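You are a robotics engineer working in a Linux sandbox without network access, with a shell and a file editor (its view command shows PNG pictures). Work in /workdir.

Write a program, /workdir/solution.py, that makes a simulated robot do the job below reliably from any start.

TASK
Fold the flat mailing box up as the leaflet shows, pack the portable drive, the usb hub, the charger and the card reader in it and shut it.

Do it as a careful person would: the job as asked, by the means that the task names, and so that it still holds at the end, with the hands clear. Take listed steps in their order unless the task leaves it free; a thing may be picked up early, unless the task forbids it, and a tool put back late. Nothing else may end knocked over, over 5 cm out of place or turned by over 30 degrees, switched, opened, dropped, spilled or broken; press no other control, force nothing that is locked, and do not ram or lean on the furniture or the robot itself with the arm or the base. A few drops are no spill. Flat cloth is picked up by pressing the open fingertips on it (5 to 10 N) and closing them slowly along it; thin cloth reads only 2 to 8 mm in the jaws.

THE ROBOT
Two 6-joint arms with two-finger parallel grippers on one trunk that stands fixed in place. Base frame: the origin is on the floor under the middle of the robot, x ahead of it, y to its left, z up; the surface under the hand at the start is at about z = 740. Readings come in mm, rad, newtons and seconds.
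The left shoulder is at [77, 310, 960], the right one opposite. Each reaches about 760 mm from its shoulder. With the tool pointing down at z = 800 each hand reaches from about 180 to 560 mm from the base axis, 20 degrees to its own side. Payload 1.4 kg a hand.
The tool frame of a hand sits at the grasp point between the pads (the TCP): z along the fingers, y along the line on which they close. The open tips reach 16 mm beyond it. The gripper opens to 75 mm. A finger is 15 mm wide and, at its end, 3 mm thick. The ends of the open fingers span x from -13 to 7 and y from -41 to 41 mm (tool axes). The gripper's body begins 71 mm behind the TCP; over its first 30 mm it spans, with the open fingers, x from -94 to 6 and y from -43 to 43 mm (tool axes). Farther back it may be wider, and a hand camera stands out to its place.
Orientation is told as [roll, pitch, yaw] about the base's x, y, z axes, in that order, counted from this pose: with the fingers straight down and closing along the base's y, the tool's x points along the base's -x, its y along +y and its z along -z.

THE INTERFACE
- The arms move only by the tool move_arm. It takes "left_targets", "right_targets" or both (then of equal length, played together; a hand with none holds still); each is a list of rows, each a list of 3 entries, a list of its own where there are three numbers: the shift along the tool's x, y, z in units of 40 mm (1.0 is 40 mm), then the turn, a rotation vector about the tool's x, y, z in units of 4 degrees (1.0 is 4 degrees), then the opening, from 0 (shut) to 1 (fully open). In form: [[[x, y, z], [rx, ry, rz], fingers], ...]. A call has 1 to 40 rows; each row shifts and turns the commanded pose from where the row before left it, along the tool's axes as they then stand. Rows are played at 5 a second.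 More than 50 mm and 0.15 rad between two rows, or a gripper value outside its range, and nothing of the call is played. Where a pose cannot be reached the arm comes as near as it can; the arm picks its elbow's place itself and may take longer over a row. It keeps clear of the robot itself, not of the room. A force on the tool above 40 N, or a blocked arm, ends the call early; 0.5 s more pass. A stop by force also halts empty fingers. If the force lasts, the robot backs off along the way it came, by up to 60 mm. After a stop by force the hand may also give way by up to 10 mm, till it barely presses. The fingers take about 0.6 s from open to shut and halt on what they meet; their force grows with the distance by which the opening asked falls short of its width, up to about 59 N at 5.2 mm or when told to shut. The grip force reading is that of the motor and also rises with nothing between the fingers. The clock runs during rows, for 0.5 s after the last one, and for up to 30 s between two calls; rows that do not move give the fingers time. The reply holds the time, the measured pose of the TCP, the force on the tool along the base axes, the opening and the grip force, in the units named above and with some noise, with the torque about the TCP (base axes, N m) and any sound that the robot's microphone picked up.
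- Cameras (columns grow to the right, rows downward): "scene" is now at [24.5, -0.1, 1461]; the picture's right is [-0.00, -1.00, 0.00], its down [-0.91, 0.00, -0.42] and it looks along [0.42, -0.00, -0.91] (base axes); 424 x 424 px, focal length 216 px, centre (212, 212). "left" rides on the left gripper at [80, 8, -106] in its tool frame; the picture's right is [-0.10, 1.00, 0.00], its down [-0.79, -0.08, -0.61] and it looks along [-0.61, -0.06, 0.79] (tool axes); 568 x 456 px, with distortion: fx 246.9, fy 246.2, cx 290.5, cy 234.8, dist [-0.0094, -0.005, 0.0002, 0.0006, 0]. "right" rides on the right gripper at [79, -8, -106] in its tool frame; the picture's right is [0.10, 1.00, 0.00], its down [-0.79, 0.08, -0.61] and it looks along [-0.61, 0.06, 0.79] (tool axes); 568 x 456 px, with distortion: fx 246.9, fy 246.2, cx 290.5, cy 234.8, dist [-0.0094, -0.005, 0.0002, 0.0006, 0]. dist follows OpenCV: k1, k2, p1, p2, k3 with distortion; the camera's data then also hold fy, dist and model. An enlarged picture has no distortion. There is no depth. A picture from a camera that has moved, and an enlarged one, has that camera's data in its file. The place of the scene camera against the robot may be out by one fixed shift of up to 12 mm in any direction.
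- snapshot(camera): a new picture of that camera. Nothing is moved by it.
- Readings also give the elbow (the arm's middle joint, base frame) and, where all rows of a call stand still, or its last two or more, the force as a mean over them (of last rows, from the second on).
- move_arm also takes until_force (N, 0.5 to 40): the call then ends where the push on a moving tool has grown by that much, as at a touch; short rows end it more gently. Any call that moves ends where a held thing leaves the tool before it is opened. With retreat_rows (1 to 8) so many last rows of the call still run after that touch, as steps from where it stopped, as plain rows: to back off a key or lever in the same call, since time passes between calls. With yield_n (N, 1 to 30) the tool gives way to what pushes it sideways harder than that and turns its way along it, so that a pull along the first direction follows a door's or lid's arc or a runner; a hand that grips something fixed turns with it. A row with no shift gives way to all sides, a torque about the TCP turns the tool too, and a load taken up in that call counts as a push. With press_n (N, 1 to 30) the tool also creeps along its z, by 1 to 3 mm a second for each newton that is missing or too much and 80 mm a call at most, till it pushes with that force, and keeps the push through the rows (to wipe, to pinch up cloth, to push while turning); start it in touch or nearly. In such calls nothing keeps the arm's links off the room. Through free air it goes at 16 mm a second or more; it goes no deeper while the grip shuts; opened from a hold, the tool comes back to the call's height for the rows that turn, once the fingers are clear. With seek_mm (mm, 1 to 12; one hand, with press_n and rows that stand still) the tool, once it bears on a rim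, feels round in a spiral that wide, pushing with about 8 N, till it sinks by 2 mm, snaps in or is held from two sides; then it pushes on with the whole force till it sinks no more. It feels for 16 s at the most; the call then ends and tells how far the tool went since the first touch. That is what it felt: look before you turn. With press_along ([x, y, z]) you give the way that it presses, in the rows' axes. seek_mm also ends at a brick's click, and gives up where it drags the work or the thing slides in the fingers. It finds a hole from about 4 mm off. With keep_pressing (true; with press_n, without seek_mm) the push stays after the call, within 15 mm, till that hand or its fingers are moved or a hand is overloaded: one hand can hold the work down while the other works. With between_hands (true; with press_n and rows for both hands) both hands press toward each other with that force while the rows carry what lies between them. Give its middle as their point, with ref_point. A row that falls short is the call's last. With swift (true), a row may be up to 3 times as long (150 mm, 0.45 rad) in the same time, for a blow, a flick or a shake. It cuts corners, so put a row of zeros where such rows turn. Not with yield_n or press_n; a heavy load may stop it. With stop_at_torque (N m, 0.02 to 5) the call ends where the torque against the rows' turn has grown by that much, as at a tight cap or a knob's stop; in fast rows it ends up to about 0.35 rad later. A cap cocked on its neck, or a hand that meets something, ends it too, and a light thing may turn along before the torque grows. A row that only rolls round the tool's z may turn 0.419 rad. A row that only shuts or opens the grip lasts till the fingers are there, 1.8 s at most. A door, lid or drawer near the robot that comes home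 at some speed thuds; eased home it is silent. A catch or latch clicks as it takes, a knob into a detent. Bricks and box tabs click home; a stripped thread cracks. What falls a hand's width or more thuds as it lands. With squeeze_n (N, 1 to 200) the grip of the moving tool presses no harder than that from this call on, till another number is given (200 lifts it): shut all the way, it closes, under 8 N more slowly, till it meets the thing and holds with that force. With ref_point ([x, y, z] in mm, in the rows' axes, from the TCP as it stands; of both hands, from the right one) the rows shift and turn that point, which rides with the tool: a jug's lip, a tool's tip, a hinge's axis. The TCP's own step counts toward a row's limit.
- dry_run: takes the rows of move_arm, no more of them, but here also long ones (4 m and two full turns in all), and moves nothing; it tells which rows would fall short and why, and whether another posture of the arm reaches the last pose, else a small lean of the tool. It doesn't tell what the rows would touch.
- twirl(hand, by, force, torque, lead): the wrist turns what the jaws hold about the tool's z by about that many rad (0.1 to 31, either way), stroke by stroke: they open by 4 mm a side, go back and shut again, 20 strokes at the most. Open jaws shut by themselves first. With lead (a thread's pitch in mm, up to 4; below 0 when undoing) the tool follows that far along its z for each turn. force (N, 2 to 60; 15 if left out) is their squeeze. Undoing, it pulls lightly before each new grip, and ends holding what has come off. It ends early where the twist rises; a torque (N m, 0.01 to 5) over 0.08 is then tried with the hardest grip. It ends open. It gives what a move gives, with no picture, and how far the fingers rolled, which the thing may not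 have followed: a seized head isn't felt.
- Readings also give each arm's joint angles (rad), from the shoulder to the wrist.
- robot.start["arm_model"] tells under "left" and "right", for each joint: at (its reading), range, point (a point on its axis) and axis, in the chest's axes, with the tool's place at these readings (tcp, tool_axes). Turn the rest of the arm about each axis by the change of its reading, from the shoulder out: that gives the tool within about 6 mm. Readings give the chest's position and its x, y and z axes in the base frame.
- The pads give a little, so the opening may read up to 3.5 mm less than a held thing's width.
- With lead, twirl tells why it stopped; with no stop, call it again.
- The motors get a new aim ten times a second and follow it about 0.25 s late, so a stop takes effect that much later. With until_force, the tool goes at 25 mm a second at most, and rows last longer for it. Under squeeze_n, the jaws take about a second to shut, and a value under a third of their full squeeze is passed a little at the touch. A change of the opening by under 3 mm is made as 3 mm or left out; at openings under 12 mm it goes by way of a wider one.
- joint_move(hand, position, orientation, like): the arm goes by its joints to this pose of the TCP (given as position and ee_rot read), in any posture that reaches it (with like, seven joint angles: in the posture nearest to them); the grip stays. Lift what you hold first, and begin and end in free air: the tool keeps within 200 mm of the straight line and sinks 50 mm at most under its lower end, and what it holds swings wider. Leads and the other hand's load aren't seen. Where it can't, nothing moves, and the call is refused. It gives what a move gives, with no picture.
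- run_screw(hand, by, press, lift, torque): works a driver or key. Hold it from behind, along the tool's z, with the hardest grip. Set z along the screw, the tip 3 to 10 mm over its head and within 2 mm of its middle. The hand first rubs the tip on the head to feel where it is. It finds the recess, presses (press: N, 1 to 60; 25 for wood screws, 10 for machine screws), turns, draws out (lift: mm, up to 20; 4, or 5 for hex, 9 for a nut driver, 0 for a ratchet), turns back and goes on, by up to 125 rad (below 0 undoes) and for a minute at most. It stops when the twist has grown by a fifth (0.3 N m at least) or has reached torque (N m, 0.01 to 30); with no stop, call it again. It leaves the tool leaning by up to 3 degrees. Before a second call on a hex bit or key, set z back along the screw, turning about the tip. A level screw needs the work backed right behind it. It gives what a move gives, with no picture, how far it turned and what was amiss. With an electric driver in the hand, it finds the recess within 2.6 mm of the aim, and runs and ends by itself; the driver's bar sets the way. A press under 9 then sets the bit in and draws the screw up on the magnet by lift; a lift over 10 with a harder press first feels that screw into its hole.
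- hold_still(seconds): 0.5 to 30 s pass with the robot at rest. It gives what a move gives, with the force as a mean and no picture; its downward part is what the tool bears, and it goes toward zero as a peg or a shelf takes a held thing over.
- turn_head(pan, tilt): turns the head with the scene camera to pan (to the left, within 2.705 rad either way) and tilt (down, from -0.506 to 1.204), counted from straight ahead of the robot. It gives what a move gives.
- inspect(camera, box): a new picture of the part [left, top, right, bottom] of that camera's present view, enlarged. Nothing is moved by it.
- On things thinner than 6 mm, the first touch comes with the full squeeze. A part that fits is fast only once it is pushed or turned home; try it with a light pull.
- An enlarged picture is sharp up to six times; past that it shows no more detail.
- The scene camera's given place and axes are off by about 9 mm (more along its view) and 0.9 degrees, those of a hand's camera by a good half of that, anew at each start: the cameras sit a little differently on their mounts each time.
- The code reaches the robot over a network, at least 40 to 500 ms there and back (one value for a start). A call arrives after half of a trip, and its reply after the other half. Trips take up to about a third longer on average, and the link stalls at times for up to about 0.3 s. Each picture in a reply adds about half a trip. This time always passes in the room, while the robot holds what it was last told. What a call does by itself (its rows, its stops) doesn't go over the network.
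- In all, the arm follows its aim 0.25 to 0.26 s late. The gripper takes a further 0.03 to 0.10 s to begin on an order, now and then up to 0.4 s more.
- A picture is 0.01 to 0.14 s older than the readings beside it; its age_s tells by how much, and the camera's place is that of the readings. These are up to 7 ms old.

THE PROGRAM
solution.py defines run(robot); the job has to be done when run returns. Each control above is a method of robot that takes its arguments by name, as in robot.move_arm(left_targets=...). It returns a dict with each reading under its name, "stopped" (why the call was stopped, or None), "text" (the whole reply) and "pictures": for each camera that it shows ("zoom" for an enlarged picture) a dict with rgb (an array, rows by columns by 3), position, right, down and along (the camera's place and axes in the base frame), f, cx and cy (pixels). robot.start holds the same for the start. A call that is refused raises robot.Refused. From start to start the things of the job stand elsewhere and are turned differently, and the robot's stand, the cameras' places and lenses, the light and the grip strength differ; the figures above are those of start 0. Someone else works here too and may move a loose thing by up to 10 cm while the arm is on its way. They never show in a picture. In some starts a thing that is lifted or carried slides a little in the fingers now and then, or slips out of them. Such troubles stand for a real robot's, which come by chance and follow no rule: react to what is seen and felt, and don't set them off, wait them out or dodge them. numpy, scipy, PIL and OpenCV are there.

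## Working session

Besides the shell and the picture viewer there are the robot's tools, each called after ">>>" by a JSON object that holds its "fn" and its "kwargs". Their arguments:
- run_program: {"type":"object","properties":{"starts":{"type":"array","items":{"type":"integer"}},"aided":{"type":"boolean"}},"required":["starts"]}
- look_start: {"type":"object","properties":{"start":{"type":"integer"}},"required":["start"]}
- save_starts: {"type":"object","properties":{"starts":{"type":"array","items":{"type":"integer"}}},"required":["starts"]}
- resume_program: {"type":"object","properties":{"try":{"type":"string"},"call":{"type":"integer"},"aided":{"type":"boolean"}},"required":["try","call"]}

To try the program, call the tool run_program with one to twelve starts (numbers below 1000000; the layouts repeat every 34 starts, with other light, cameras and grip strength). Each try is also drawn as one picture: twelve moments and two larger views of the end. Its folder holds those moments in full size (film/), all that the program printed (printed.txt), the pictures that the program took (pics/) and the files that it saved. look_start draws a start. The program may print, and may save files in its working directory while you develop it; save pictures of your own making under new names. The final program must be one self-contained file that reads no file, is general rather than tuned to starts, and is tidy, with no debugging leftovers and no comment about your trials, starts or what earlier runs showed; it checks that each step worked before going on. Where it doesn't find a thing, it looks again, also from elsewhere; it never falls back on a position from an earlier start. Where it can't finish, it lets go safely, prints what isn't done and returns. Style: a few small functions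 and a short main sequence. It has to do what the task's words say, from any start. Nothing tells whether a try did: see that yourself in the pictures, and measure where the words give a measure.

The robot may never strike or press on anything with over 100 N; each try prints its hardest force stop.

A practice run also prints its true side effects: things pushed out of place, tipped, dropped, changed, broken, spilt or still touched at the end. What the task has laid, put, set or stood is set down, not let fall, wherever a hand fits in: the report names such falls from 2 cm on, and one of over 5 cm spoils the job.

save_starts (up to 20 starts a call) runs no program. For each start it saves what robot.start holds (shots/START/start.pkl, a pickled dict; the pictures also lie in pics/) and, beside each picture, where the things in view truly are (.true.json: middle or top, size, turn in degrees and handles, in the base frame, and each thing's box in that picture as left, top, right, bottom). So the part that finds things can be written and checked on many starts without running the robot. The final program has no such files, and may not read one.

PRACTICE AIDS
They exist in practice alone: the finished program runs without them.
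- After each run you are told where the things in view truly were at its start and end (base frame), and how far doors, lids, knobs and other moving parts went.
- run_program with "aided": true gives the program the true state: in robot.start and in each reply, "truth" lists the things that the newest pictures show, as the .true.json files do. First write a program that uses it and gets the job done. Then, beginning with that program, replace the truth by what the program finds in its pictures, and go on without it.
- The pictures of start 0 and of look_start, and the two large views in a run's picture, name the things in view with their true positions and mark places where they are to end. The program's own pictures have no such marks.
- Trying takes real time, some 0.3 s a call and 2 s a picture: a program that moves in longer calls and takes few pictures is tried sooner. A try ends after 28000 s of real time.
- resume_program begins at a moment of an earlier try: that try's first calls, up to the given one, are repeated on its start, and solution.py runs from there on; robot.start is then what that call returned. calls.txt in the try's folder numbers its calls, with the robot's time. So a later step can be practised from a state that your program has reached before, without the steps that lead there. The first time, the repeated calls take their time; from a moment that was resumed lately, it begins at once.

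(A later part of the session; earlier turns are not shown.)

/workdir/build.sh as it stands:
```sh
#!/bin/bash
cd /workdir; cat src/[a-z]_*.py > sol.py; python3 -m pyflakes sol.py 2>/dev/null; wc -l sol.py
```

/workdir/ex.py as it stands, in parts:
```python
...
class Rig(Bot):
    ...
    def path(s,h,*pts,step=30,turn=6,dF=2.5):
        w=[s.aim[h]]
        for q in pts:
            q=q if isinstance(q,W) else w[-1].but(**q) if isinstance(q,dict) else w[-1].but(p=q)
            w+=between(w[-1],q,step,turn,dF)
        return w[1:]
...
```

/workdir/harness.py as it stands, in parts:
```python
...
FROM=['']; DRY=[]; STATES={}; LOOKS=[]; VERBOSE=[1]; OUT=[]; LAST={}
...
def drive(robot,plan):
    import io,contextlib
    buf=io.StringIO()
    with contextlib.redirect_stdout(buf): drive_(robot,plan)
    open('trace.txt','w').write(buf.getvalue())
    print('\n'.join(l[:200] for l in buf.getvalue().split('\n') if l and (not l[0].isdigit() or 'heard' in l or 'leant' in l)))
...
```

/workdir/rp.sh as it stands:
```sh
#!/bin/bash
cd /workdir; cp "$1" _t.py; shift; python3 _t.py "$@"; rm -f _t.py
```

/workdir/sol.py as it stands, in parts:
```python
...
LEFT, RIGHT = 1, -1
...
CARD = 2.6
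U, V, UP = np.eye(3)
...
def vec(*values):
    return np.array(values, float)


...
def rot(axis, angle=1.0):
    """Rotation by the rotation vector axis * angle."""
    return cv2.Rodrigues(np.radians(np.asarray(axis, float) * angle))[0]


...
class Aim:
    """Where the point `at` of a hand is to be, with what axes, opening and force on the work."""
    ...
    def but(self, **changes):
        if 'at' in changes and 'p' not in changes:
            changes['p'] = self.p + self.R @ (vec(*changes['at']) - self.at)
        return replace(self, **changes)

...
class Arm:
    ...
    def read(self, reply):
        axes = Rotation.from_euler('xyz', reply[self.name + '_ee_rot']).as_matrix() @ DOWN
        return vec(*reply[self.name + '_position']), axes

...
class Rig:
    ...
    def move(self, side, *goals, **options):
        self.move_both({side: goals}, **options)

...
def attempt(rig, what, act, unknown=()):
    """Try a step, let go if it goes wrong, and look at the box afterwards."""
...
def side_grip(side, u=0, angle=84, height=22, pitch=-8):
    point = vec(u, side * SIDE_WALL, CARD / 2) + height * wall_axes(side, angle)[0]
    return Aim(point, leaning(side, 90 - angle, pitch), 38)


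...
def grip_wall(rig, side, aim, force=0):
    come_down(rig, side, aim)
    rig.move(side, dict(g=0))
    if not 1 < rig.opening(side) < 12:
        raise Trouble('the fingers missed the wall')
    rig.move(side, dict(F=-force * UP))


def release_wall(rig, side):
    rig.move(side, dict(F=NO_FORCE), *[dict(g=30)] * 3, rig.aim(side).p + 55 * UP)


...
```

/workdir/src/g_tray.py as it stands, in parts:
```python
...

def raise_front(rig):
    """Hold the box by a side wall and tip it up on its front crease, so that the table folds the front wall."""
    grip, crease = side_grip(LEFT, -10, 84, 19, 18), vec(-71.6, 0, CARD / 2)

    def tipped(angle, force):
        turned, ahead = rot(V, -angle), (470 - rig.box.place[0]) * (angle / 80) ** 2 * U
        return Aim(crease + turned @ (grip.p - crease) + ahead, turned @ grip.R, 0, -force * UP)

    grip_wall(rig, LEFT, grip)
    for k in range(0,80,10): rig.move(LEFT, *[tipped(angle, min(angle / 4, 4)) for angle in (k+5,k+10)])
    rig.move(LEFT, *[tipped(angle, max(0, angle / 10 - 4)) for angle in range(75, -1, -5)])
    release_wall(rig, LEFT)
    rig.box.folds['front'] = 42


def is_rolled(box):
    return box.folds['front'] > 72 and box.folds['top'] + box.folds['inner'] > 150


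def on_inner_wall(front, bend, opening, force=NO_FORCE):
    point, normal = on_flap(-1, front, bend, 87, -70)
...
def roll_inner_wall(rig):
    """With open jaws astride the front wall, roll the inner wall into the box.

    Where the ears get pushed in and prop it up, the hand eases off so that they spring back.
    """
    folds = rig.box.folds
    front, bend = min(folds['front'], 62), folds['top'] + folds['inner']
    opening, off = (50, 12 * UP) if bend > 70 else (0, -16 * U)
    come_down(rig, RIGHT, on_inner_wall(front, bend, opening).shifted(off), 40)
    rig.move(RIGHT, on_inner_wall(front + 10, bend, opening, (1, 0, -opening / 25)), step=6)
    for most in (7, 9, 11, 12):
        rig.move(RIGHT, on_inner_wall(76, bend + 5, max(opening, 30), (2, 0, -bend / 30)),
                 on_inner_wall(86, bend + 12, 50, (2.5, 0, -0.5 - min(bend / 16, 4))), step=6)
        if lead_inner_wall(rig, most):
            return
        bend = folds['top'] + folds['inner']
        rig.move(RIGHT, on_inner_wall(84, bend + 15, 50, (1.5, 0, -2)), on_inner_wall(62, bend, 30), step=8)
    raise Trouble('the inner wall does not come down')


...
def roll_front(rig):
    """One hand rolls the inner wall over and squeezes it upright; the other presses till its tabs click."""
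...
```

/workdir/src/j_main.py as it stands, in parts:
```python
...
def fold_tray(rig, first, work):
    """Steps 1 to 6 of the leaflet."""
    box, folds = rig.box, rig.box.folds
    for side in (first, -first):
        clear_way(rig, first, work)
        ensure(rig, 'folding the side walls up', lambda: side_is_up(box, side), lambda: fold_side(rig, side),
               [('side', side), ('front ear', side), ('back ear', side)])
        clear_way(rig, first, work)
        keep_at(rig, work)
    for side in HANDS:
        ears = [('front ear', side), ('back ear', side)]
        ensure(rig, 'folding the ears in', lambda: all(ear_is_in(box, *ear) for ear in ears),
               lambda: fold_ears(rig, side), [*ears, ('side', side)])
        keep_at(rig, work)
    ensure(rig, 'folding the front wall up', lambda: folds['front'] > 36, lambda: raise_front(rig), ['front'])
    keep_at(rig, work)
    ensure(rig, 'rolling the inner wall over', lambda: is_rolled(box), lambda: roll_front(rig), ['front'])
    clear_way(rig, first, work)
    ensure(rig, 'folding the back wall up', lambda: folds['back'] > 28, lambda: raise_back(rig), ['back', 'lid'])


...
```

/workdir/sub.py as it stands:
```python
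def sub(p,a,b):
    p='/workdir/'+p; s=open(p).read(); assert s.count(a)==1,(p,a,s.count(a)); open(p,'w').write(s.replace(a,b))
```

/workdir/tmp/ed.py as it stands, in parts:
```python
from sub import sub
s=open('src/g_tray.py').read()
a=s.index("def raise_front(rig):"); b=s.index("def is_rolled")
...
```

```bash
cd /workdir; cat > tmp/t.py <<'EOF'
s=open('src/g_tray.py').read()
a=s.index('def raise_front'); b=s.index('def is_rolled')
new='''def raise_front(rig):
    """Hold the box by a side wall and stand it up on its front panels, so that the table folds them."""
    grip, crease = side_grip(LEFT, -10, 84, 19, 18), vec(-71.6, 0, CARD / 2)

    def tipped(angle, slope, share, force):
        """The base and the front panels at these angles to the table, a share of the way out from the robot."""
        turned, ahead = rot(V, -angle), share * (460 - rig.box.place[0]) - 94
        point = crease + ahead * U + 94 * rot(V, -slope) @ U + turned @ (grip.p - crease)
        return Aim(point + 4 * (force < 0) * UP, turned @ grip.R, 0, -force * UP)

    grip_wall(rig, LEFT, grip)
    rig.move(LEFT, *[tipped(45 * k, 45 * k, k * k, -0.4) for k in np.linspace(0.1, 1, 10)])
    for k in np.linspace(0, 1, 9): rig.move(LEFT, tipped(45 + 38 * k, 45 - 45 * k, 1, min(15 * k, 3.5 + 2 * k)))
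    rig.move(LEFT, tipped(70, 0, 1, 3), tipped(55, 0, 1, 1), *[tipped(40 * k, 0, k, -0.4) for k in np.linspace(1, 0, 6)],
             grip.but(g=0))
    release_wall(rig, LEFT)
    rig.box.folds['front'] = 42


'''
open('src/g_tray.py','w').write(s[:a]+new+s[b:])
EOF
./rp.sh tmp/t.py; ./build.sh;  python3 dry.py 351,25,0 351,-100,0 391,-50,0 391,25,0 2>&1 | grep -v "^[0-9]" | head -20; grep -o '"name": "[a-z ]*leaf[^}]*' shots/15/pics/000_scene.true.json | head -3
```

```text
1724 sol.py
-- [351.  25.   0.]
-- [ 351. -100.    0.]
-- [391. -50.   0.]
-- [391.  25.   0.]
```

>>> {"fn": "resume_program", "kwargs": {"try": "089_start3", "call": 260, "aided": true}}

```text
start 3: the program ran to its end; ended at 468 s after 18 calls; force stops 0; side effects: none; picture: runs/093_start3/film.png
truly, at the start (base frame, mm): flat mailing box middle [348.0, 3.0, 741.0], turned -66.0 degrees; portable drive middle [285.0, 271.0, 748.0], turned -176.0 degrees; flat mailing box inside top [350.0, 4.0, 743.0], turned -66.0 degrees; usb hub middle [583.0, 273.0, 749.0], turned -127.0 degrees; charger middle [342.0, -235.0, 750.0], turned 131.0 degrees; card reader middle [574.0, -212.0, 748.0], turned 97.0 degrees; flat mailing box left back ear middle [383.0, 154.0, 741.0], turned to 0.0 degrees (shut 90.0, open 0.0); flat mailing box right front ear middle [311.0, -150.0, 741.0], turned to -0.0 degrees (shut 90.0, open 0.0); flat mailing box right side middle [399.0, -110.0, 741.0], turned to 0.0 degrees (shut 90.0, open 0.0); flat mailing box left side middle [297.0, 116.0, 741.0], turned to 0.0 degrees (shut 90.0, open 0.0); flat mailing box left lid wing middle [472.0, 183.0, 741.0], turned to 0.0 degrees (shut 90.0, open 0.0); flat mailing box back wall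 middle [434.0, 41.0, 741.0], turned to -0.0 degrees (shut 90.0, open 0.0); flat mailing box right back ear middle [484.0, -72.0, 741.0], turned to 0.0 degrees (shut 90.0, open 0.0); flat mailing box front wall middle [262.0, -36.0, 741.0], turned to -0.0 degrees (shut 90.0, open 0.0); flat mailing box wall top middle [239.0, -46.0, 741.0], turned to -0.0 degrees (shut 90.0, open 0.0); flat mailing box left front ear middle [209.0, 77.0, 741.0], turned to -0.0 degrees (shut 90.0, open 0.0)
truly, at the end (base frame, mm): flat mailing box middle [361.0, 25.0, 741.0], turned -89.0 degrees; portable drive middle [285.0, 271.0, 748.0], turned -176.0 degrees; flat mailing box inside top [363.0, 25.0, 743.0], turned -89.0 degrees; usb hub middle [583.0, 273.0, 749.0], turned -127.0 degrees; charger middle [342.0, -235.0, 750.0], turned 131.0 degrees; card reader middle [574.0, -212.0, 748.0], turned 97.0 degrees; air bulb middle [245.0, 485.0, 784.0], turned -90.0 degrees; key brush middle [245.0, 545.0, 781.0], turned -90.0 degrees; purple cloth middle [446.0, 396.0, 760.0], its own corners [[392.0, 322.0, 742.0], [460.0, 369.0, 741.0], [571.0, 391.0, 741.0], [341.0, 477.0, 741.0]], 31% lying open; lens pen middle [245.0, 605.0, 773.0], turned -90.0 degrees; flat mailing box left side middle [360.0, 130.0, 764.0], turned to 81.5 degrees (shut 90.0, open 0.0); flat mailing box left front ear middle [287.0, 101.0, 768.0], turned to 79.8 degrees (shut 90.0, open 0.0); supply tester middle [170.0, -660.0, 751.0], turned -176.0 degrees; flat mailing box right side middle [363.0, -82.0, 763.0], turned to 75.0 degrees (shut 90.0, open 0.0); flat mailing box right front ear middle [289.0, -56.0, 771.0], turned to 79.9 degrees (shut 90.0, open 0.0); flat mailing box left back ear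 middle [427.0, 106.0, 767.0], turned to 92.6 degrees (shut 90.0, open 0.0)
truly, parts that move: flat mailing box left back ear turns from 90 (shut) to 0 (open) degrees: 0 at the start, 0 to 92.6 on the way, 92.6 at the end; flat mailing box right front ear turns from 90 (shut) to 0 (open) degrees: -0 at the start, -0 to 87.2 on the way, 79.9 at the end; flat mailing box right side turns from 90 (shut) to 0 (open) degrees: 0 at the start, 0 to 76.1 on the way, 75 at the end; flat mailing box left side turns from 90 (shut) to 0 (open) degrees: 0 at the start, 0 to 88.4 on the way, 81.5 at the end; flat mailing box left lid wing turns from 90 (shut) to 0 (open) degrees: 0 at the start, 0 to 0.2 on the way, 0.2 at the end; flat mailing box back wall turns from 90 (shut) to 0 (open) degrees: -0 at the start, -1.3 to 0.1 on the way, 0.1 at the end; flat mailing box right back ear turns from 90 (shut) to 0 (open) degrees: 0 at the start, 0 to 91.5 on the way, 91.4 at the end; flat mailing box front wall turns from 90 (shut) to 0 (open) degrees: -0 at the start, -0 to 82.4 on the way, 38.4 at the end
state from /workdir/runs/089_start3/rigs.pkl 441.4
end t=467 calls=18 real=45 cpu=2
```

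```bash
cd /workdir; cat runs/$(ls runs | tail -1)/trace.txt | cut -c1-260
```

```text
state from /workdir/runs/089_start3/rigs.pkl 441.4
1 come_down:975 LS=82 LFE=80 LBE=93 RFE=81 RBE=92 @359,25,1 dri:285,271,8,y-176 hub:583,273,9,y-127 cha:342,-235,10,y131 rea:574,-212,8,y97 
2 come_down:976 l[-11 105 19] lag[1 -2 1] F[1 0 1] o38.1  
3 grip_wall:1002 l[-12 105 18] lag[2 -1 3] F[0 0 0] o2.1 LS=85 
4 grip_wall:1005 l[-12 105 18] lag[2 -1 3] F[0 0 2] o2.1  
5 raise_front:1159 l[37 103 127] lag[3 0 2] F[0 1 0] o2.1 LS=81 FW=2 @420,25,3 tilt45 
6 raise_front:1160 l[40 103 122] lag[1 0 2] F[1 0 0] o2.1 LS=83 @420,24,1 tilt45 
7 raise_front:1160 l[35 105 114] lag[7 -2 6] F[2 0 0] o2.1 LS=85 FW=8 WT=4 IW=3 @413,27,0 tilt48 
8 raise_front:1160 l[34 106 109] lag[8 -3 6] F[1 -1 2] o2.1 FW=13 WT=8 IW=7 @413,28,0 tilt53 
9 raise_front:1160 l[31 108 98] lag[11 -4 10] F[2 0 2] o2.1 FW=24 WT=10 IW=8 @410,29,0 tilt57 
10 raise_front:1160 l[27 109 88] lag[13 -5 13] F[1 -1 2] o2.1 FW=34 @405,30,0 tilt61 
11 raise_front:1160 l[24 110 75] lag[14 -6 18] F[1 -1 2] o2.1 LFE=83 FW=47 @403,31,0 tilt65 
12 raise_front:1160 l[22 109 66] lag[13 -5 18] F[0 1 2] o2.1 LFE=86 FW=64 WT=4 IW=2 @400,31,0 tilt70 
13 raise_front:1160 l[21 110 60] lag[10 -6 15] F[-1 0 5] o2.1 LFE=88 FW=76 WT=1 RFE=85 @395,30,-1 tilt75 
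14 raise_front:1160 l[22 108 58] lag[4 -4 7] F[-2 0 9] o2.1 LS=88 FW=82 RFE=87 @391,29,-4 tilt82 
15 raise_front:1161 l[-9 105 19] lag[-1 -2 1] F[-1 0 0] o2.1 LS=84 LFE=80 FW=38 RFE=80 @361,25,1 
16 release_wall:1009 l[-7 104 75] lag[-3 -1 0] F[0 0 -1] o30.0 LS=82 
17 park:694 RS=75 
18 t467 LOOK q0.83 [352.8  25.5   0.7] true-[ 8.2 -0.5  0.3] FW=40(nan) 0.6s
end t=467 calls=18 real=45 cpu=2
```

```bash
cd /workdir; cat > tmp/t.py <<'EOF'
from sub import sub
sub('src/g_tray.py',"side_grip(LEFT, -10, 84, 19, 18)","side_grip(LEFT, 0, 84, 19, 17)")
sub('src/g_tray.py',"""    for k in np.linspace(0, 1, 9): rig.move(LEFT, tipped(45 + 38 * k, 45 - 45 * k, 1, min(15 * k, 3.5 + 2 * k)))
""","""    rig.move(LEFT, *[tipped(45 + 43 * k, 45 - 45 * k, 1, min(12 * k, 2 + 3 * k)) for k in np.linspace(0, 1, 12)])
""")
sub('src/j_main.py',"folds['front'] > 36","folds['front'] > 32")
EOF
./rp.sh tmp/t.py; ./build.sh;  python3 dry.py 351,25,0 351,-100,0 391,-50,0 391,25,0 2>&1 | grep -v "^[0-9]" | head -20
cat > solution.py <<'EOF'
import sys; sys.path.insert(0,'/workdir')
from harness import *
FROM[0]='089_start'
def plan(rig):
    attempt(rig,'front',lambda: raise_front(rig),['front'])
    attempt(rig,'roll',lambda: roll_front(rig),['front'])
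def run(robot): drive(robot,plan)
EOF
```

```text
1724 sol.py
-- [351.  25.   0.]
-- [ 351. -100.    0.]
-- [391. -50.   0.]
-- [391.  25.   0.]
```

>>> {"fn": "resume_program", "kwargs": {"try": "089_start3", "call": 260, "aided": true}}

```text
start 3: the program ran to its end; ended at 560 s after 76 calls; force stops 0; side effects: none; picture: runs/094_start3/film.png
truly, at the start (base frame, mm): flat mailing box middle [348.0, 3.0, 741.0], turned -66.0 degrees; portable drive middle [285.0, 271.0, 748.0], turned -176.0 degrees; flat mailing box inside top [350.0, 4.0, 743.0], turned -66.0 degrees; usb hub middle [583.0, 273.0, 749.0], turned -127.0 degrees; charger middle [342.0, -235.0, 750.0], turned 131.0 degrees; card reader middle [574.0, -212.0, 748.0], turned 97.0 degrees; flat mailing box left back ear middle [383.0, 154.0, 741.0], turned to 0.0 degrees (shut 90.0, open 0.0); flat mailing box right front ear middle [311.0, -150.0, 741.0], turned to -0.0 degrees (shut 90.0, open 0.0); flat mailing box right side middle [399.0, -110.0, 741.0], turned to 0.0 degrees (shut 90.0, open 0.0); flat mailing box left side middle [297.0, 116.0, 741.0], turned to 0.0 degrees (shut 90.0, open 0.0); flat mailing box left lid wing middle [472.0, 183.0, 741.0], turned to 0.0 degrees (shut 90.0, open 0.0); flat mailing box back wall middle [434.0, 41.0, 741.0], turned to -0.0 degrees (shut 90.0, open 0.0); flat mailing box right back ear middle [484.0, -72.0, 741.0], turned to 0.0 degrees (shut 90.0, open 0.0); flat mailing box front wall middle [262.0, -36.0, 741.0], turned to -0.0 degrees (shut 90.0, open 0.0); flat mailing box wall top middle [239.0, -46.0, 741.0], turned to -0.0 degrees (shut 90.0, open 0.0); flat mailing box left front ear middle [209.0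, 77.0, 741.0], turned to -0.0 degrees (shut 90.0, open 0.0)
truly, at the end (base frame, mm): flat mailing box middle [359.0, 29.0, 742.0], turned -88.0 degrees; portable drive middle [285.0, 271.0, 748.0], turned -176.0 degrees; flat mailing box inside top [361.0, 29.0, 743.0], turned -88.0 degrees; usb hub middle [583.0, 273.0, 749.0], turned -127.0 degrees; charger middle [342.0, -235.0, 750.0], turned 131.0 degrees; card reader middle [574.0, -212.0, 748.0], turned 97.0 degrees; air bulb middle [245.0, 485.0, 784.0], turned -90.0 degrees; key brush middle [245.0, 545.0, 781.0], turned -90.0 degrees; purple cloth middle [446.0, 396.0, 760.0], its own corners [[392.0, 322.0, 742.0], [460.0, 369.0, 741.0], [571.0, 391.0, 741.0], [341.0, 477.0, 741.0]], 31% lying open; lens pen middle [245.0, 605.0, 773.0], turned -90.0 degrees; flat mailing box left side middle [356.0, 130.0, 764.0], turned to 89.3 degrees (shut 90.0, open 0.0); flat mailing box left front ear middle [288.0, 99.0, 764.0], turned to 89.6 degrees (shut 90.0, open 0.0); supply tester middle [170.0, -660.0, 751.0], turned -176.0 degrees; flat mailing box left back ear middle [424.0, 107.0, 764.0], turned to 92.7 degrees (shut 90.0, open 0.0); flat mailing box right side middle [363.0, -73.0, 764.0], turned to 89.3 degrees (shut 90.0, open 0.0); flat mailing box right front ear middle [294.0, -47.0, 764.0], turned to 89.6 degrees (shut 90.0, open 0.0)
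truly, parts that move: flat mailing box left back ear turns from 90 (shut) to 0 (open) degrees: 0 at the start, 0 to 92.8 on the way, 92.7 at the end; flat mailing box right front ear turns from 90 (shut) to 0 (open) degrees: -0 at the start, -0 to 143.3 on the way, 89.6 at the end; flat mailing box right side turns from 90 (shut) to 0 (open) degrees: 0 at the start, 0 to 90.5 on the way, 89.3 at the end; flat mailing box left side turns from 90 (shut) to 0 (open) degrees: 0 at the start, 0 to 90.5 on the way, 89.3 at the end; flat mailing box left lid wing turns from 90 (shut) to 0 (open) degrees: 0 at the start, 0 to 0.2 on the way, 0.2 at the end; flat mailing box back wall turns from 90 (shut) to 0 (open) degrees: -0 at the start, -1.3 to 0.3 on the way, -0 at the end; flat mailing box right back ear turns from 90 (shut) to 0 (open) degrees: 0 at the start, 0 to 91.5 on the way, 91.2 at the end; flat mailing box front wall turns from 90 (shut) to 0 (open) degrees: -0 at the start, -0 to 103.7 on the way, 89.3 at the end
state from /workdir/runs/089_start3/rigs.pkl 441.4
68 roll_front:1235 r[-69 -71 6] lag[1 1 1] F[0 3 12] o9.0 IW=99 WT=82 @360,29,2 tilt1  heard: click, click
end t=560 calls=76 real=191 cpu=3
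```

```bash
cd /workdir; cat runs/$(ls runs | tail -1)/trace.txt | cut -c1-200
```

```text
state from /workdir/runs/089_start3/rigs.pkl 441.4
1 come_down:975 LS=82 LBE=93 LFE=80 RBE=92 RFE=81 @359,25,1 dri:285,271,8,y-176 hub:583,273,9,y-127 cha:342,-235,10,y131 rea:574,-212,8,y97 
2 come_down:976 l[-1 105 19] lag[1 -1 2] F[0 0 1] o38.1  
3 grip_wall:1002 l[-3 105 17] lag[3 -1 3] F[-1 0 1] o2.1 LS=85 
4 grip_wall:1005 l[-3 105 17] lag[3 -1 3] F[-1 0 2] o2.1  
5 raise_front:1159 l[45 103 134] lag[2 0 2] F[2 -1 0] o2.1 LS=82 FW=2 @420,25,2 tilt45 
6 raise_front:1160 l[17 107 67] lag[4 -3 7] F[0 0 4] o2.1 LS=85 LFE=89 FW=87 RFE=89 @392,28,1 tilt87 
7 raise_front:1161 l[1 105 20] lag[-1 -1 0] F[0 1 0] o2.1 LFE=80 FW=41 RFE=80 @362,25,1 
8 release_wall:1009 l[2 106 76] lag[-2 -2 -1] F[-1 0 0] o30.0 LS=82 
9 park:694 RS=75 
10 t463 LOOK q0.83 [353.5  25.2   0.8] true-[ 8.5 -0.2  0.2] FW=42(nan) 0.4s
12 hold_down:966 l[42 16 8] lag[0 -4 4] F[1 0 1]  
13 hold_down:967 l[36 21 -6] lag[6 -9 8] F[0 0 22]  
15 come_down:976 r[-155 -72 58] lag[1 2 0] F[0 -1 0]  
16 roll_inner_wall:1204 r[-133 -72 70] lag[5 2 -2] F[-4 0 2] FW=49 
17 roll_inner_wall:1206 r[-67 -73 90] lag[-5 3 -1] F[-2 -1 0] o49.5 RFE=89 IW=5 LS=79 WT=6 FW=88 LFE=89 
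18 lead_inner_wall:1191 r[-56 -73 84] lag[-4 3 -1] F[-4 -2 2] o49.5 RFE=101 IW=8 WT=9 FW=93 LFE=105 
19 lead_inner_wall:1191 r[-47 -73 80] lag[-3 3 -2] F[-4 -1 3] o49.5 RFE=113 IW=12 WT=14 FW=96 LFE=122 
20 lead_inner_wall:1191 r[-39 -73 77] lag[-3 3 -4] F[-3 -1 5] o49.5 RFE=138 LS=70 FW=101 RS=73 LFE=132 
21 lead_inner_wall:1191 r[-34 -72 73] lag[-4 2 -6] F[-2 -1 5] o49.5 RFE=143 WT=22 FW=102 LFE=139 
22 lead_inner_wall:1191 r[-29 -72 66] lag[-6 2 -4] F[-2 -1 5] o49.5 WT=33 RS=70 GAP34
23 lead_inner_wall:1191 r[-27 -71 61] lag[-6 1 -5] F[-1 1 6] o49.8 RFE=141 WT=41 LS=68 GAP31
24 lead_inner_wall:1191 r[-25 -71 56] lag[-7 1 -6] F[0 0 7] o49.8 RFE=139 WT=48 RS=68 GAP27
25 lead_inner_wall:1191 r[-25 -71 55] lag[-7 1 -8] F[0 0 9] o49.8  GAP26
26 lead_inner_wall:1191 r[-26 -71 54] lag[-6 1 -8] F[0 0 9] o49.8 RFE=141 WT=50 LFE=141 GAP25
27 roll_inner_wall:1211 r[-89 -72 82] lag[0 2 0] F[2 1 0] o29.7 RFE=81 IW=2 WT=26 FW=67 LFE=80 
28 roll_inner_wall:1206 r[-42 -73 76] lag[-5 3 1] F[-2 -1 0] o49.5 RFE=106 IW=4 WT=32 LS=70 FW=95 RS=70 LFE=106 
29 lead_inner_wall:1191 r[-35 -73 69] lag[-4 3 -1] F[-3 -1 3] o49.5 RFE=114 IW=7 WT=41 FW=97 LFE=114 
30 lead_inner_wall:1191 r[-32 -72 64] lag[-3 2 -4] F[-1 0 5] o49.5 RFE=119 IW=9 WT=46 RS=71 LS=72 LFE=119 GAP33
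31 lead_inner_wall:1191 r[-30 -72 61] lag[-3 2 -6] F[-1 1 7] o49.5 RFE=123 IW=11 WT=50 LFE=123 GAP30
32 lead_inner_wall:1191 r[-30 -72 58] lag[-2 2 -6] F[-1 0 10] o49.5 RFE=125 IW=13 RS=73 LS=73 LFE=125 GAP28
33 lead_inner_wall:1191 r[-30 -72 57] lag[-2 2 -8] F[-1 2 10] o49.5 WT=52 GAP28
34 lead_inner_wall:1191 r[-30 -72 56] lag[-2 2 -8] F[-1 0 11] o49.5 RFE=127 LFE=126 GAP27
35 roll_inner_wall:1211 r[-89 -72 81] lag[-1 2 1] F[1 1 0] o29.7 RFE=81 IW=2 WT=29 FW=65 LFE=81 
36 roll_inner_wall:1206 r[-44 -74 77] lag[-5 4 2] F[-1 -1 1] o50.4 RFE=101 IW=3 WT=35 FW=92 LFE=101 
37 lead_inner_wall:1191 r[-37 -74 69] lag[-4 4 0] F[-3 -1 2] o50.4 RFE=108 IW=6 WT=44 LS=75 FW=94 RS=75 LFE=107 
38 lead_inner_wall:1191 r[-33 -73 63] lag[-2 3 -2] F[-2 -1 4] o50.4 RFE=112 IW=9 WT=52 LFE=112 GAP32
39 lead_inner_wall:1191 r[-32 -73 60] lag[-1 3 -5] F[-1 0 6] o50.4 RFE=114 IW=11 WT=55 RS=78 LS=78 LFE=114 GAP29
40 lead_inner_wall:1191 r[-32 -73 57] lag[0 3 -6] F[-1 0 6] o50.4 WT=58 GAP27
41 lead_inner_wall:1191 r[-33 -73 56] lag[1 3 -7] F[-2 0 9] o50.4 RFE=116 IW=13 LFE=116 GAP26
42 lead_inner_wall:1191 r[-32 -73 55] lag[0 3 -7] F[-2 1 12] o50.4 WT=60 RS=80 LS=80 GAP26
43 lead_inner_wall:1191 r[-33 -72 53] lag[1 2 -6] F[-2 2 13] o50.4 IW=14 GAP25
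44 lead_inner_wall:1191 r[-33 -72 52] lag[1 2 -7] F[-2 1 14] o50.4 RFE=118 WT=62 GAP24
45 roll_inner_wall:1211 r[-88 -72 81] lag[-1 2 2] F[1 2 0] o30.6 RFE=83 IW=2 WT=34 FW=63 LFE=84 
46 roll_inner_wall:1206 r[-41 -74 75] lag[-7 4 2] F[-2 -2 2] o50.4 RFE=97 IW=4 WT=43 FW=90 LFE=96 
47 lead_inner_wall:1191 r[-35 -74 69] lag[-3 4 -2] F[-3 -1 4] o50.1 RFE=100 IW=10 WT=46 LFE=99 
48 lead_inner_wall:1191 r[-34 -74 66] lag[0 4 -6] F[-2 -1 5] o50.1 IW=14 GAP34
49 lead_inner_wall:1191 r[-32 -73 61] lag[-1 3 -4] F[-2 0 6] o50.1 IW=16 WT=54 RS=82 LS=82 GAP30
50 lead_inner_wall:1191 r[-31 -73 53] lag[-1 3 0] F[-1 1 4] o50.4 WT=63 IW=19 RS=84 LS=84 GAP25
51 lead_inner_wall:1191 r[-31 -73 46] lag[-1 3 -1] F[0 0 7] o50.4 RS=87 WT=73 LS=87 GAP19
52 lead_inner_wall:1191 r[-33 -71 43] lag[0 1 -4] F[-1 0 7] o50.4 WT=76 IW=22 GAP17
53 lead_inner_wall:1191 r[-35 -72 34] lag[1 2 1] F[1 1 5] o50.4 RFE=94 RS=90 WT=92 IW=20 LS=90 LFE=93 GAP12
54 lead_inner_wall:1191 r[-38 -72 28] lag[0 2 -1] F[2 -1 6] o50.7 WT=98 IW=22 GAP9
55 lead_inner_wall:1191 r[-41 -71 24] lag[-2 1 -2] F[2 0 7] o50.7 RFE=92 IW=30 GAP7
56 lead_inner_wall:1191 r[-44 -72 21] lag[-2 2 -2] F[3 -1 6] o50.7 IW=38 LFE=91 GAP7
57 lead_inner_wall:1191 r[-48 -71 18] lag[-3 1 -2] F[3 0 6] o50.7 RFE=90 IW=45 GAP6
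58 squeeze_double_wall:1216 r[-47 -72 6] lag[1 2 0] F[2 -1 2] o50.7 IW=57 GAP1
59 squeeze_double_wall:1218 r[-49 -72 6] lag[3 2 0] F[2 0 1] o40.2  GAP1
60 squeeze_double_wall:1218 r[-50 -71 7] lag[4 1 -1] F[2 1 2] o32.4 @360,26,0 GAP1
61 squeeze_double_wall:1221 r[-67 -75 9] lag[6 5 -2] F[-3 -1 1] o8.4 IW=110 WT=70 GAP4
62 squeeze_double_wall:1221 r[-68 -73 10] lag[-1 3 -3] F[1 2 1] o8.4  GAP3
63 squeeze_double_wall:1221 r[-68 -73 9] lag[-1 3 -2] F[1 2 0] o8.4  GAP3
64 roll_front:1231 l[22 115 80] lag[0 0 0] F[2 0 -1] @360,29,2 
66 hold_down:966 l[-67 80 57] lag[0 -3 2] F[-1 0 1]  
67 hold_down:967 l[-72 84 43] lag[5 -7 7] F[1 -1 26]  
68 roll_front:1235 r[-69 -71 6] lag[1 1 1] F[0 3 12] o9.0 IW=99 WT=82 @360,29,2 tilt1  heard: click, click
69 roll_front:1235 r[-70 -71 5] lag[1 1 2] F[1 1 10] o9.3 IW=90 WT=90 @360,29,2 tilt1 
70 roll_front:1235 r[-71 -71 5] lag[2 1 2] F[1 0 10] o9.3 @359,29,2 tilt1 
71 roll_front:1236 r[-68 -72 7] lag[0 2 0] F[1 0 -1] o9.3 l[-67 89 90] lag[0 1 0] F[0 0 -1]  
73 roll_front:1238 r[-69 -72 7] lag[0 2 0] F[-1 0 0] o19.2  
74 roll_front:1239 r[-68 -73 77] lag[-1 3 0] F[0 1 -1] o45.3  
76 t560 LOOK q0.85 [352.8  29.8   1.9] true-[ 6.2 -0.8  0.1] FW=86(nan) 0.3s
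end t=560 calls=76 real=191 cpu=3
```

```bash
cd /workdir; for r in 089_start2 089_start3 089_start5 089_start7 084_start2 084_start5 084_start7; do echo == $r; python3 - $r <<'EOF'
import sys,re
st={}
for l in open(f'/workdir/runs/{sys.argv[1]}/trace.txt'):
    if 'roll_inner_wall' in l and 'o' in l: print('  ',{k:st.get(k) for k in('LS','RS','LFE','RFE','FW','WT')},l[:90].strip())
    if 'LOOK' not in l:
        for k,v in re.findall(r'\b([A-Z]+)=(-?\d+)',l): st[k]=int(v)
EOF
done
```

```text
== 089_start2
== 089_start3
   {'LS': 82, 'RS': 76, 'LFE': 80, 'RFE': 81, 'FW': 44, 'WT': 1} 300 roll_inner_wall:1216 r[-129 -72 73] lag[5 2 -2] F[-4 -1 3] FW=51
   {'LS': 82, 'RS': 76, 'LFE': 80, 'RFE': 81, 'FW': 51, 'WT': 1} 301 roll_inner_wall:1218 r[-67 -73 90] lag[-5 3 -1] F[-1 0 1] o49.5 RFE=89 IW=4 LS=79 WT=5
   {'LS': 68, 'RS': 68, 'LFE': 141, 'RFE': 142, 'FW': 103, 'WT': 50} 311 roll_inner_wall:1223 r[-88 -72 82] lag[-1 2 0] F[0 1 1] o29.7 RFE=81 IW=2 WT=26 FW=67
   {'LS': 68, 'RS': 68, 'LFE': 80, 'RFE': 81, 'FW': 67, 'WT': 26} 312 roll_inner_wall:1218 r[-42 -73 76] lag[-6 3 2] F[-2 -1 2] o49.5 RFE=106 IW=4 WT=32 FW=
   {'LS': 74, 'RS': 73, 'LFE': 127, 'RFE': 128, 'FW': 97, 'WT': 53} 319 roll_inner_wall:1223 r[-90 -73 81] lag[0 3 2] F[0 0 0] o29.7 RFE=81 IW=2 WT=29 FW=65 L
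   {'LS': 74, 'RS': 73, 'LFE': 81, 'RFE': 81, 'FW': 65, 'WT': 29} 320 roll_inner_wall:1218 r[-42 -73 75] lag[-6 3 3] F[-1 -1 1] o50.4 RFE=102 IW=4 WT=36 FW=
   {'LS': 80, 'RS': 80, 'LFE': 116, 'RFE': 116, 'FW': 93, 'WT': 62} 329 roll_inner_wall:1223 r[-88 -75 82] lag[-1 5 0] F[0 -2 0] o30.3 RFE=83 IW=2 WT=34 FW=62
   {'LS': 80, 'RS': 80, 'LFE': 83, 'RFE': 83, 'FW': 62, 'WT': 34} 330 roll_inner_wall:1218 r[-43 -74 75] lag[-5 4 2] F[-2 -2 1] o50.4 RFE=95 IW=5 WT=43 FW=8
== 089_start5
   {'LS': 84, 'RS': 80, 'LFE': 80, 'RFE': 80, 'FW': 40, 'WT': 2} 319 roll_inner_wall:1216 r[-137 -69 69] lag[7 -1 -2] F[-3 0 3] LS=82 FW=47
   {'LS': 82, 'RS': 80, 'LFE': 80, 'RFE': 80, 'FW': 47, 'WT': 2} 320 roll_inner_wall:1218 r[-66 -70 92] lag[-7 0 -3] F[-3 -1 1] o49.8 IW=5 RFE=89 WT=6 LS=7
   {'LS': 77, 'RS': 79, 'LFE': 117, 'RFE': 119, 'FW': 95, 'WT': 55} 328 roll_inner_wall:1223 r[-92 -70 83] lag[0 0 0] F[1 1 0] o29.6 IW=2 RFE=82 WT=30 FW=63 L
   {'LS': 77, 'RS': 79, 'LFE': 82, 'RFE': 82, 'FW': 63, 'WT': 30} 329 roll_inner_wall:1218 r[-43 -69 80] lag[-7 -1 0] F[-2 -1 2] o49.4 RFE=97 IW=4 WT=37 FW=
   {'LS': 82, 'RS': 82, 'LFE': 106, 'RFE': 106, 'FW': 91, 'WT': 52} 338 roll_inner_wall:1223 r[-88 -70 83] lag[0 0 -1] F[-1 -1 0] o29.6 IW=19 RFE=83 WT=31 FW=
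   {'LS': 82, 'RS': 82, 'LFE': 83, 'RFE': 83, 'FW': 57, 'WT': 31} 339 roll_inner_wall:1218 r[-38 -68 75] lag[-9 -2 2] F[-1 0 0] o49.4 RFE=89 IW=22 WT=38 FW=
== 089_start7
== 084_start2
   {'LS': 84, 'RS': 77, 'LFE': 82, 'RFE': 81, 'FW': 49, 'WT': 1} 379 roll_inner_wall:1215 r[-122 -72 77] lag[3 2 -2] F[-4 0 3] FW=57
   {'LS': 84, 'RS': 77, 'LFE': 82, 'RFE': 81, 'FW': 57, 'WT': 1} 380 roll_inner_wall:1217 r[-67 -74 87] lag[-6 4 2] F[-2 -1 -1] o49.8 RFE=90 IW=4 WT=4 LS=8
   {'LS': 71, 'RS': 71, 'LFE': 132, 'RFE': 134, 'FW': 100, 'WT': 51} 389 roll_inner_wall:1222 r[-91 -72 81] lag[1 2 1] F[0 2 0] o29.9 RFE=81 IW=2 WT=27 FW=65 L
   {'LS': 71, 'RS': 71, 'LFE': 82, 'RFE': 81, 'FW': 65, 'WT': 27} 390 roll_inner_wall:1217 r[-43 -72 77] lag[-5 2 1] F[-2 0 2] o49.7 RFE=103 IW=4 WT=33 FW=9
   {'LS': 78, 'RS': 78, 'LFE': 122, 'RFE': 122, 'FW': 95, 'WT': 58} 398 roll_inner_wall:1222 r[-90 -72 81] lag[1 2 1] F[1 1 0] o29.8 RFE=82 IW=2 WT=33 FW=62 L
   {'LS': 78, 'RS': 78, 'LFE': 82, 'RFE': 82, 'FW': 62, 'WT': 33} 399 roll_inner_wall:1217 r[-43 -72 76] lag[-5 2 2] F[-2 -1 1] o49.7 RFE=96 IW=4 WT=40 FW=9
== 084_start5
   {'LS': 80, 'RS': 77, 'LFE': 81, 'RFE': 80, 'FW': 48, 'WT': 1} 334 roll_inner_wall:1215 r[-124 -70 79] lag[4 0 -5] F[-2 2 4] FW=57
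   {'LS': 80, 'RS': 77, 'LFE': 81, 'RFE': 80, 'FW': 57, 'WT': 1} 335 roll_inner_wall:1217 r[-67 -72 89] lag[-5 2 -1] F[-3 -2 0] o49.8 RFE=90 IW=4 WT=4 LS=7
   {'LS': 71, 'RS': 73, 'LFE': 130, 'RFE': 133, 'FW': 100, 'WT': 51} 344 roll_inner_wall:1222 r[-92 -70 85] lag[1 0 -2] F[2 1 -1] o29.6 RFE=80 IW=2 WT=26 FW=65
   {'LS': 71, 'RS': 73, 'LFE': 81, 'RFE': 80, 'FW': 65, 'WT': 26} 345 roll_inner_wall:1217 r[-43 -70 80] lag[-7 0 -1] F[-2 -1 2] o49.8 RFE=104 IW=4 WT=33 FW
   {'LS': 77, 'RS': 77, 'LFE': 119, 'RFE': 119, 'FW': 96, 'WT': 55} 352 roll_inner_wall:1222 r[-91 -69 83] lag[-1 -1 0] F[0 1 0] o29.6 RFE=82 IW=2 WT=30 FW=64
   {'LS': 77, 'RS': 77, 'LFE': 82, 'RFE': 82, 'FW': 64, 'WT': 30} 353 roll_inner_wall:1217 r[-43 -69 80] lag[-7 -1 0] F[-1 -1 2] o49.4 RFE=98 IW=4 WT=36 FW=
== 084_start7
   {'LS': 80, 'RS': 78, 'LFE': 80, 'RFE': 82, 'FW': 44, 'WT': 1} 361 roll_inner_wall:1215 r[-129 -72 73] lag[6 2 -2] F[-4 0 3] FW=51
   {'LS': 80, 'RS': 78, 'LFE': 80, 'RFE': 82, 'FW': 51, 'WT': 1} 362 roll_inner_wall:1217 r[-66 -73 91] lag[-6 3 -3] F[-1 0 0] o49.5 RFE=89 IW=4 WT=5 LS=78
   {'LS': 71, 'RS': 71, 'LFE': 138, 'RFE': 138, 'FW': 101, 'WT': 52} 372 roll_inner_wall:1222 r[-89 -70 83] lag[1 0 -1] F[1 1 0] o29.8 RFE=82 IW=2 WT=27 FW=65
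   {'LS': 71, 'RS': 71, 'LFE': 80, 'RFE': 82, 'FW': 65, 'WT': 27} 373 roll_inner_wall:1217 r[-42 -70 76] lag[-6 0 2] F[-1 -1 2] o49.5 RFE=104 IW=4 WT=34 FW=
   {'LS': 77, 'RS': 76, 'LFE': 122, 'RFE': 122, 'FW': 96, 'WT': 55} 380 roll_inner_wall:1222 r[-89 -70 82] lag[0 0 1] F[1 1 0] o29.5 RFE=82 IW=2 WT=30 FW=63 L
   {'LS': 77, 'RS': 76, 'LFE': 81, 'RFE': 82, 'FW': 63, 'WT': 30} 381 roll_inner_wall:1217 r[-44 -71 78] lag[-5 1 0] F[-2 0 1] o50.5 RFE=97 IW=3 WT=36 FW=91
```

```bash
cd /workdir; cat > tmp/t.py <<'EOF'
from sub import sub
sub('src/g_tray.py',"for most in (7, 9, 11, 12):","for most in (7, 9, 11, 12, 12, 12):")
EOF
./rp.sh tmp/t.py; grep -n "HOVER\|moving the\|LOOK\|TROUBLE\|carry\|draw\|work" runs/089_start2/trace.txt | cut -c1-190 | head -70
```

```text
2:4 t5 LOOK q0.84 [ 437.  -116.2    7.3] true-[6.  4.2 0.7]  0.3s
3:5 t5 LOOK q0.86 [ 438.  -116.     7.3] true-[5.  4.  0.7]  0.2s
4:73 t115 LOOK q0.86 [ 438.2 -116.     7.3] true-[4.8 4.  0.7]  0.1s
5:141 t216 LOOK q0.86 [ 438.  -116.     7.4] true-[5.  4.  0.6]  0.3s
6:143 HOVER portable drive q0.72 [365.5 208.5 133.5] d[-1.  -1.5  0. ] err[ 1 -1  1]
7:144 HOVER usb hub q0.45 [610.  112.   82.5] d[2.  0.  1.5] err[ 3 -1  1]
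8:145 HOVER charger q0.43 [ 602.  -282.   106.5] d[ 0. -1. -9.] err[ 1 -1  5]
9:146 HOVER card reader q0.52 [ 325.5 -325.    68.2] d[0. 0. 0.] err[ 1  0 -1]
10:work -1 [391. -50.   0.]
11:148 HOVER portable drive q0.72 [365.5 208.5 133.5] d[-1.  -1.5  0. ] err[ 1 -1  1]
12:149 HOVER usb hub q0.45 [610.  112.   82.5] d[2.  0.  1.5] err[ 3 -1  1]
13:150 HOVER charger q0.43 [ 602.  -282.   106.5] d[ 0.  0. -9.] err[ 1 -1  5]
14:151 HOVER card reader q0.50 [ 326.  -324.5   71.2] d[ 1.   1.  -0.8] err[2 1 2]
15:154 HOVER usb hub q0.64 [611.5 110.5  81.8] d[ 1.5 -1.5 -0.8] err[ 4 -2  0]
16:155 draw:1463 l[199 197 28] lag[1 1 0] F[0 0 0]  
17:156 draw:1464 l[199 198 18] lag[2 0 0] F[1 0 6]  
18:157 draw:1465 l[98 278 17] lag[6 -5 1] F[3 -1 6] hub:503,176,9,y172 
19:158 draw:1466 l[103 273 107] lag[1 0 1] F[-1 0 -1]  
20:160 t243 LOOK q0.86 [ 438.2 -112.3    7.3] true-[4.8 0.3 0.7]  0.2s
21:162 HOVER portable drive q0.72 [365.5 208.5 133.5] d[-1.  -1.5  0. ] err[ 1 -1  1]
22:163 HOVER usb hub q0.47 [502.5 176.   81.8] d[2.  0.  0.8] err[3 1 0]
23:164 HOVER charger q0.43 [ 602.  -282.   106.5] d[ 0. -1. -9.] err[ 1 -1  5]
24:165 HOVER card reader q0.50 [ 326.  -324.5   71.2] d[ 1.   1.  -0.8] err[2 1 2]
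25:168 HOVER charger q0.76 [ 603.5 -279.5  101.2] d[ 1.5  2.5 -5.2] err[2 2 0]
26:moving the charger: the right hand cannot reach
27:   TROUBLE in play: a pose was out of reach
29:173 t264 LOOK q0.86 [ 438.5 -112.3    7.3] true-[4.5 0.3 0.7]  0.2s
30:175 HOVER portable drive q0.72 [365.5 208.5 133.5] d[-1.  -1.5  0. ] err[ 1 -1  1]
31:176 HOVER usb hub q0.47 [502.5 176.   81.8] d[2.  0.  0.8] err[3 1 0]
32:177 HOVER charger q0.43 [ 602.  -282.   106.5] d[ 0.  0. -9.] err[ 1 -1  5]
33:178 HOVER card reader q0.52 [ 325.5 -325.    68.2] d[0. 0. 0.] err[ 1  0 -1]
34:181 HOVER charger q0.77 [ 603.  -279.5  100.5] d[ 1.   2.5 -6. ] err[ 2  2 -1]
35:moving the charger: the right hand cannot reach
36:   TROUBLE in play: a pose was out of reach
38:186 t285 LOOK q0.86 [ 438.2 -112.3    7.3] true-[4.8 0.3 0.7]  0.2s
39:188 HOVER portable drive q0.72 [365.5 208.5 133.5] d[-1.  -1.5  0. ] err[ 1 -1  1]
40:189 HOVER usb hub q0.47 [502.5 176.   81.8] d[2.  0.  0.8] err[3 1 0]
41:190 HOVER charger q0.43 [ 602.  -282.   106.5] d[ 0. -1. -9.] err[ 1 -1  5]
42:191 HOVER card reader q0.52 [ 325.5 -325.    68.2] d[0. 0. 0.] err[ 1  0 -1]
43:194 HOVER charger q0.77 [ 603. -280.  102.] d[ 1.   2.  -4.5] err[2 1 1]
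44:moving the charger: the right hand cannot reach
45:   TROUBLE in play: a pose was out of reach
47:199 t305 LOOK q0.86 [ 438.2 -112.3    7.3] true-[4.8 0.3 0.7]  0.2s
48:201 HOVER portable drive q0.72 [365.5 208.5 133.5] d[-1.  -1.5  0. ] err[ 1 -1  1]
49:202 HOVER usb hub q0.47 [502.5 176.   81.8] d[2.  0.  0.8] err[3 1 0]
50:203 HOVER charger q0.45 [ 602.5 -281.   108.8] d[ 0.   1.  -9.8] err[1 0 7]
51:204 HOVER card reader q0.52 [ 325.5 -325.    68.2] d[0. 0. 0.] err[ 1  0 -1]
52:207 HOVER charger q0.73 [ 603.5 -279.   102.8] d[ 1.  2. -6.] err[2 2 1]
53:moving the charger: the right hand cannot reach
54:   TROUBLE in play: a pose was out of reach
56:212 t326 LOOK q0.86 [ 438.2 -112.3    7.3] true-[4.8 0.3 0.7]  0.2s
57:214 HOVER portable drive q0.72 [365.5 208.5 133.5] d[-1.  -1.5  0. ] err[ 1 -1  1]
58:215 HOVER usb hub q0.47 [502.5 176.   81.8] d[2.  0.  0.8] err[3 1 0]
59:216 HOVER charger q0.45 [ 602.5 -281.   108.8] d[ 0.   1.  -9.8] err[1 0 7]
60:217 HOVER card reader q0.52 [ 325.5 -325.    68.2] d[0. 0. 0.] err[ 1  0 -1]
73:233 t377 LOOK q0.86 [ 438.2 -112.3    7.3] true-[ 4.8  0.3 -0.3] RS=82(82) RFE=-37(-35) RBE=-34(nan) 0.8s
74:235 HOVER portable drive q0.71 [366.  209.  132.8] d[-0.5 -1.  -0.8] err[ 2 -1 -1]
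75:236 HOVER usb hub q0.47 [502.5 176.   81.8] d[2.  0.  0.8] err[ 3  1 -1]
76:237 HOVER charger q0.45 [ 602.5 -281.   108.8] d[ 0.   1.  -9.8] err[1 0 6]
77:238 HOVER card reader q0.52 [ 325.5 -325.    68.2] d[0. 0. 0.] err[ 1  0 -2]
78:241 HOVER charger q0.59 [ 601.5 -279.   102.8] d[-1.  2. -6.] err[0 2 0]
79:242 draw:1463 r[144 -186 37] lag[-4 0 -7] F[1 -1 2]  
80:243 draw:1464 r[137 -185 18] lag[4 -1 2] F[1 0 6]  
81:244 draw:1465 r[9 -205 17] lag[13 1 3] F[3 1 5] cha:482,-315,10,y-168 
82:245 draw:1466 r[23 -204 115] lag[0 0 -5] F[-1 -1 -1]  
83:247 t400 LOOK q0.86 [ 438.2 -112.5    7.3] true-[ 4.8  0.5 -0.3]  0.3s
84:249 HOVER portable drive q0.71 [366.  209.  132.8] d[-0.5 -1.  -0.8] err[ 2  0 -1]
85:250 HOVER usb hub q0.47 [502.5 176.   81.8] d[2.  0.  0.8] err[ 3  2 -1]
86:251 HOVER charger q0.43 [ 479.5 -316.5  105. ] d[ -0.5   1.5 -10.5] err[ 2 -1  3]
87:252 HOVER card reader q0.52 [ 325.5 -325.    68.2] d[0. 0. 0.] err[ 1  1 -2]
```

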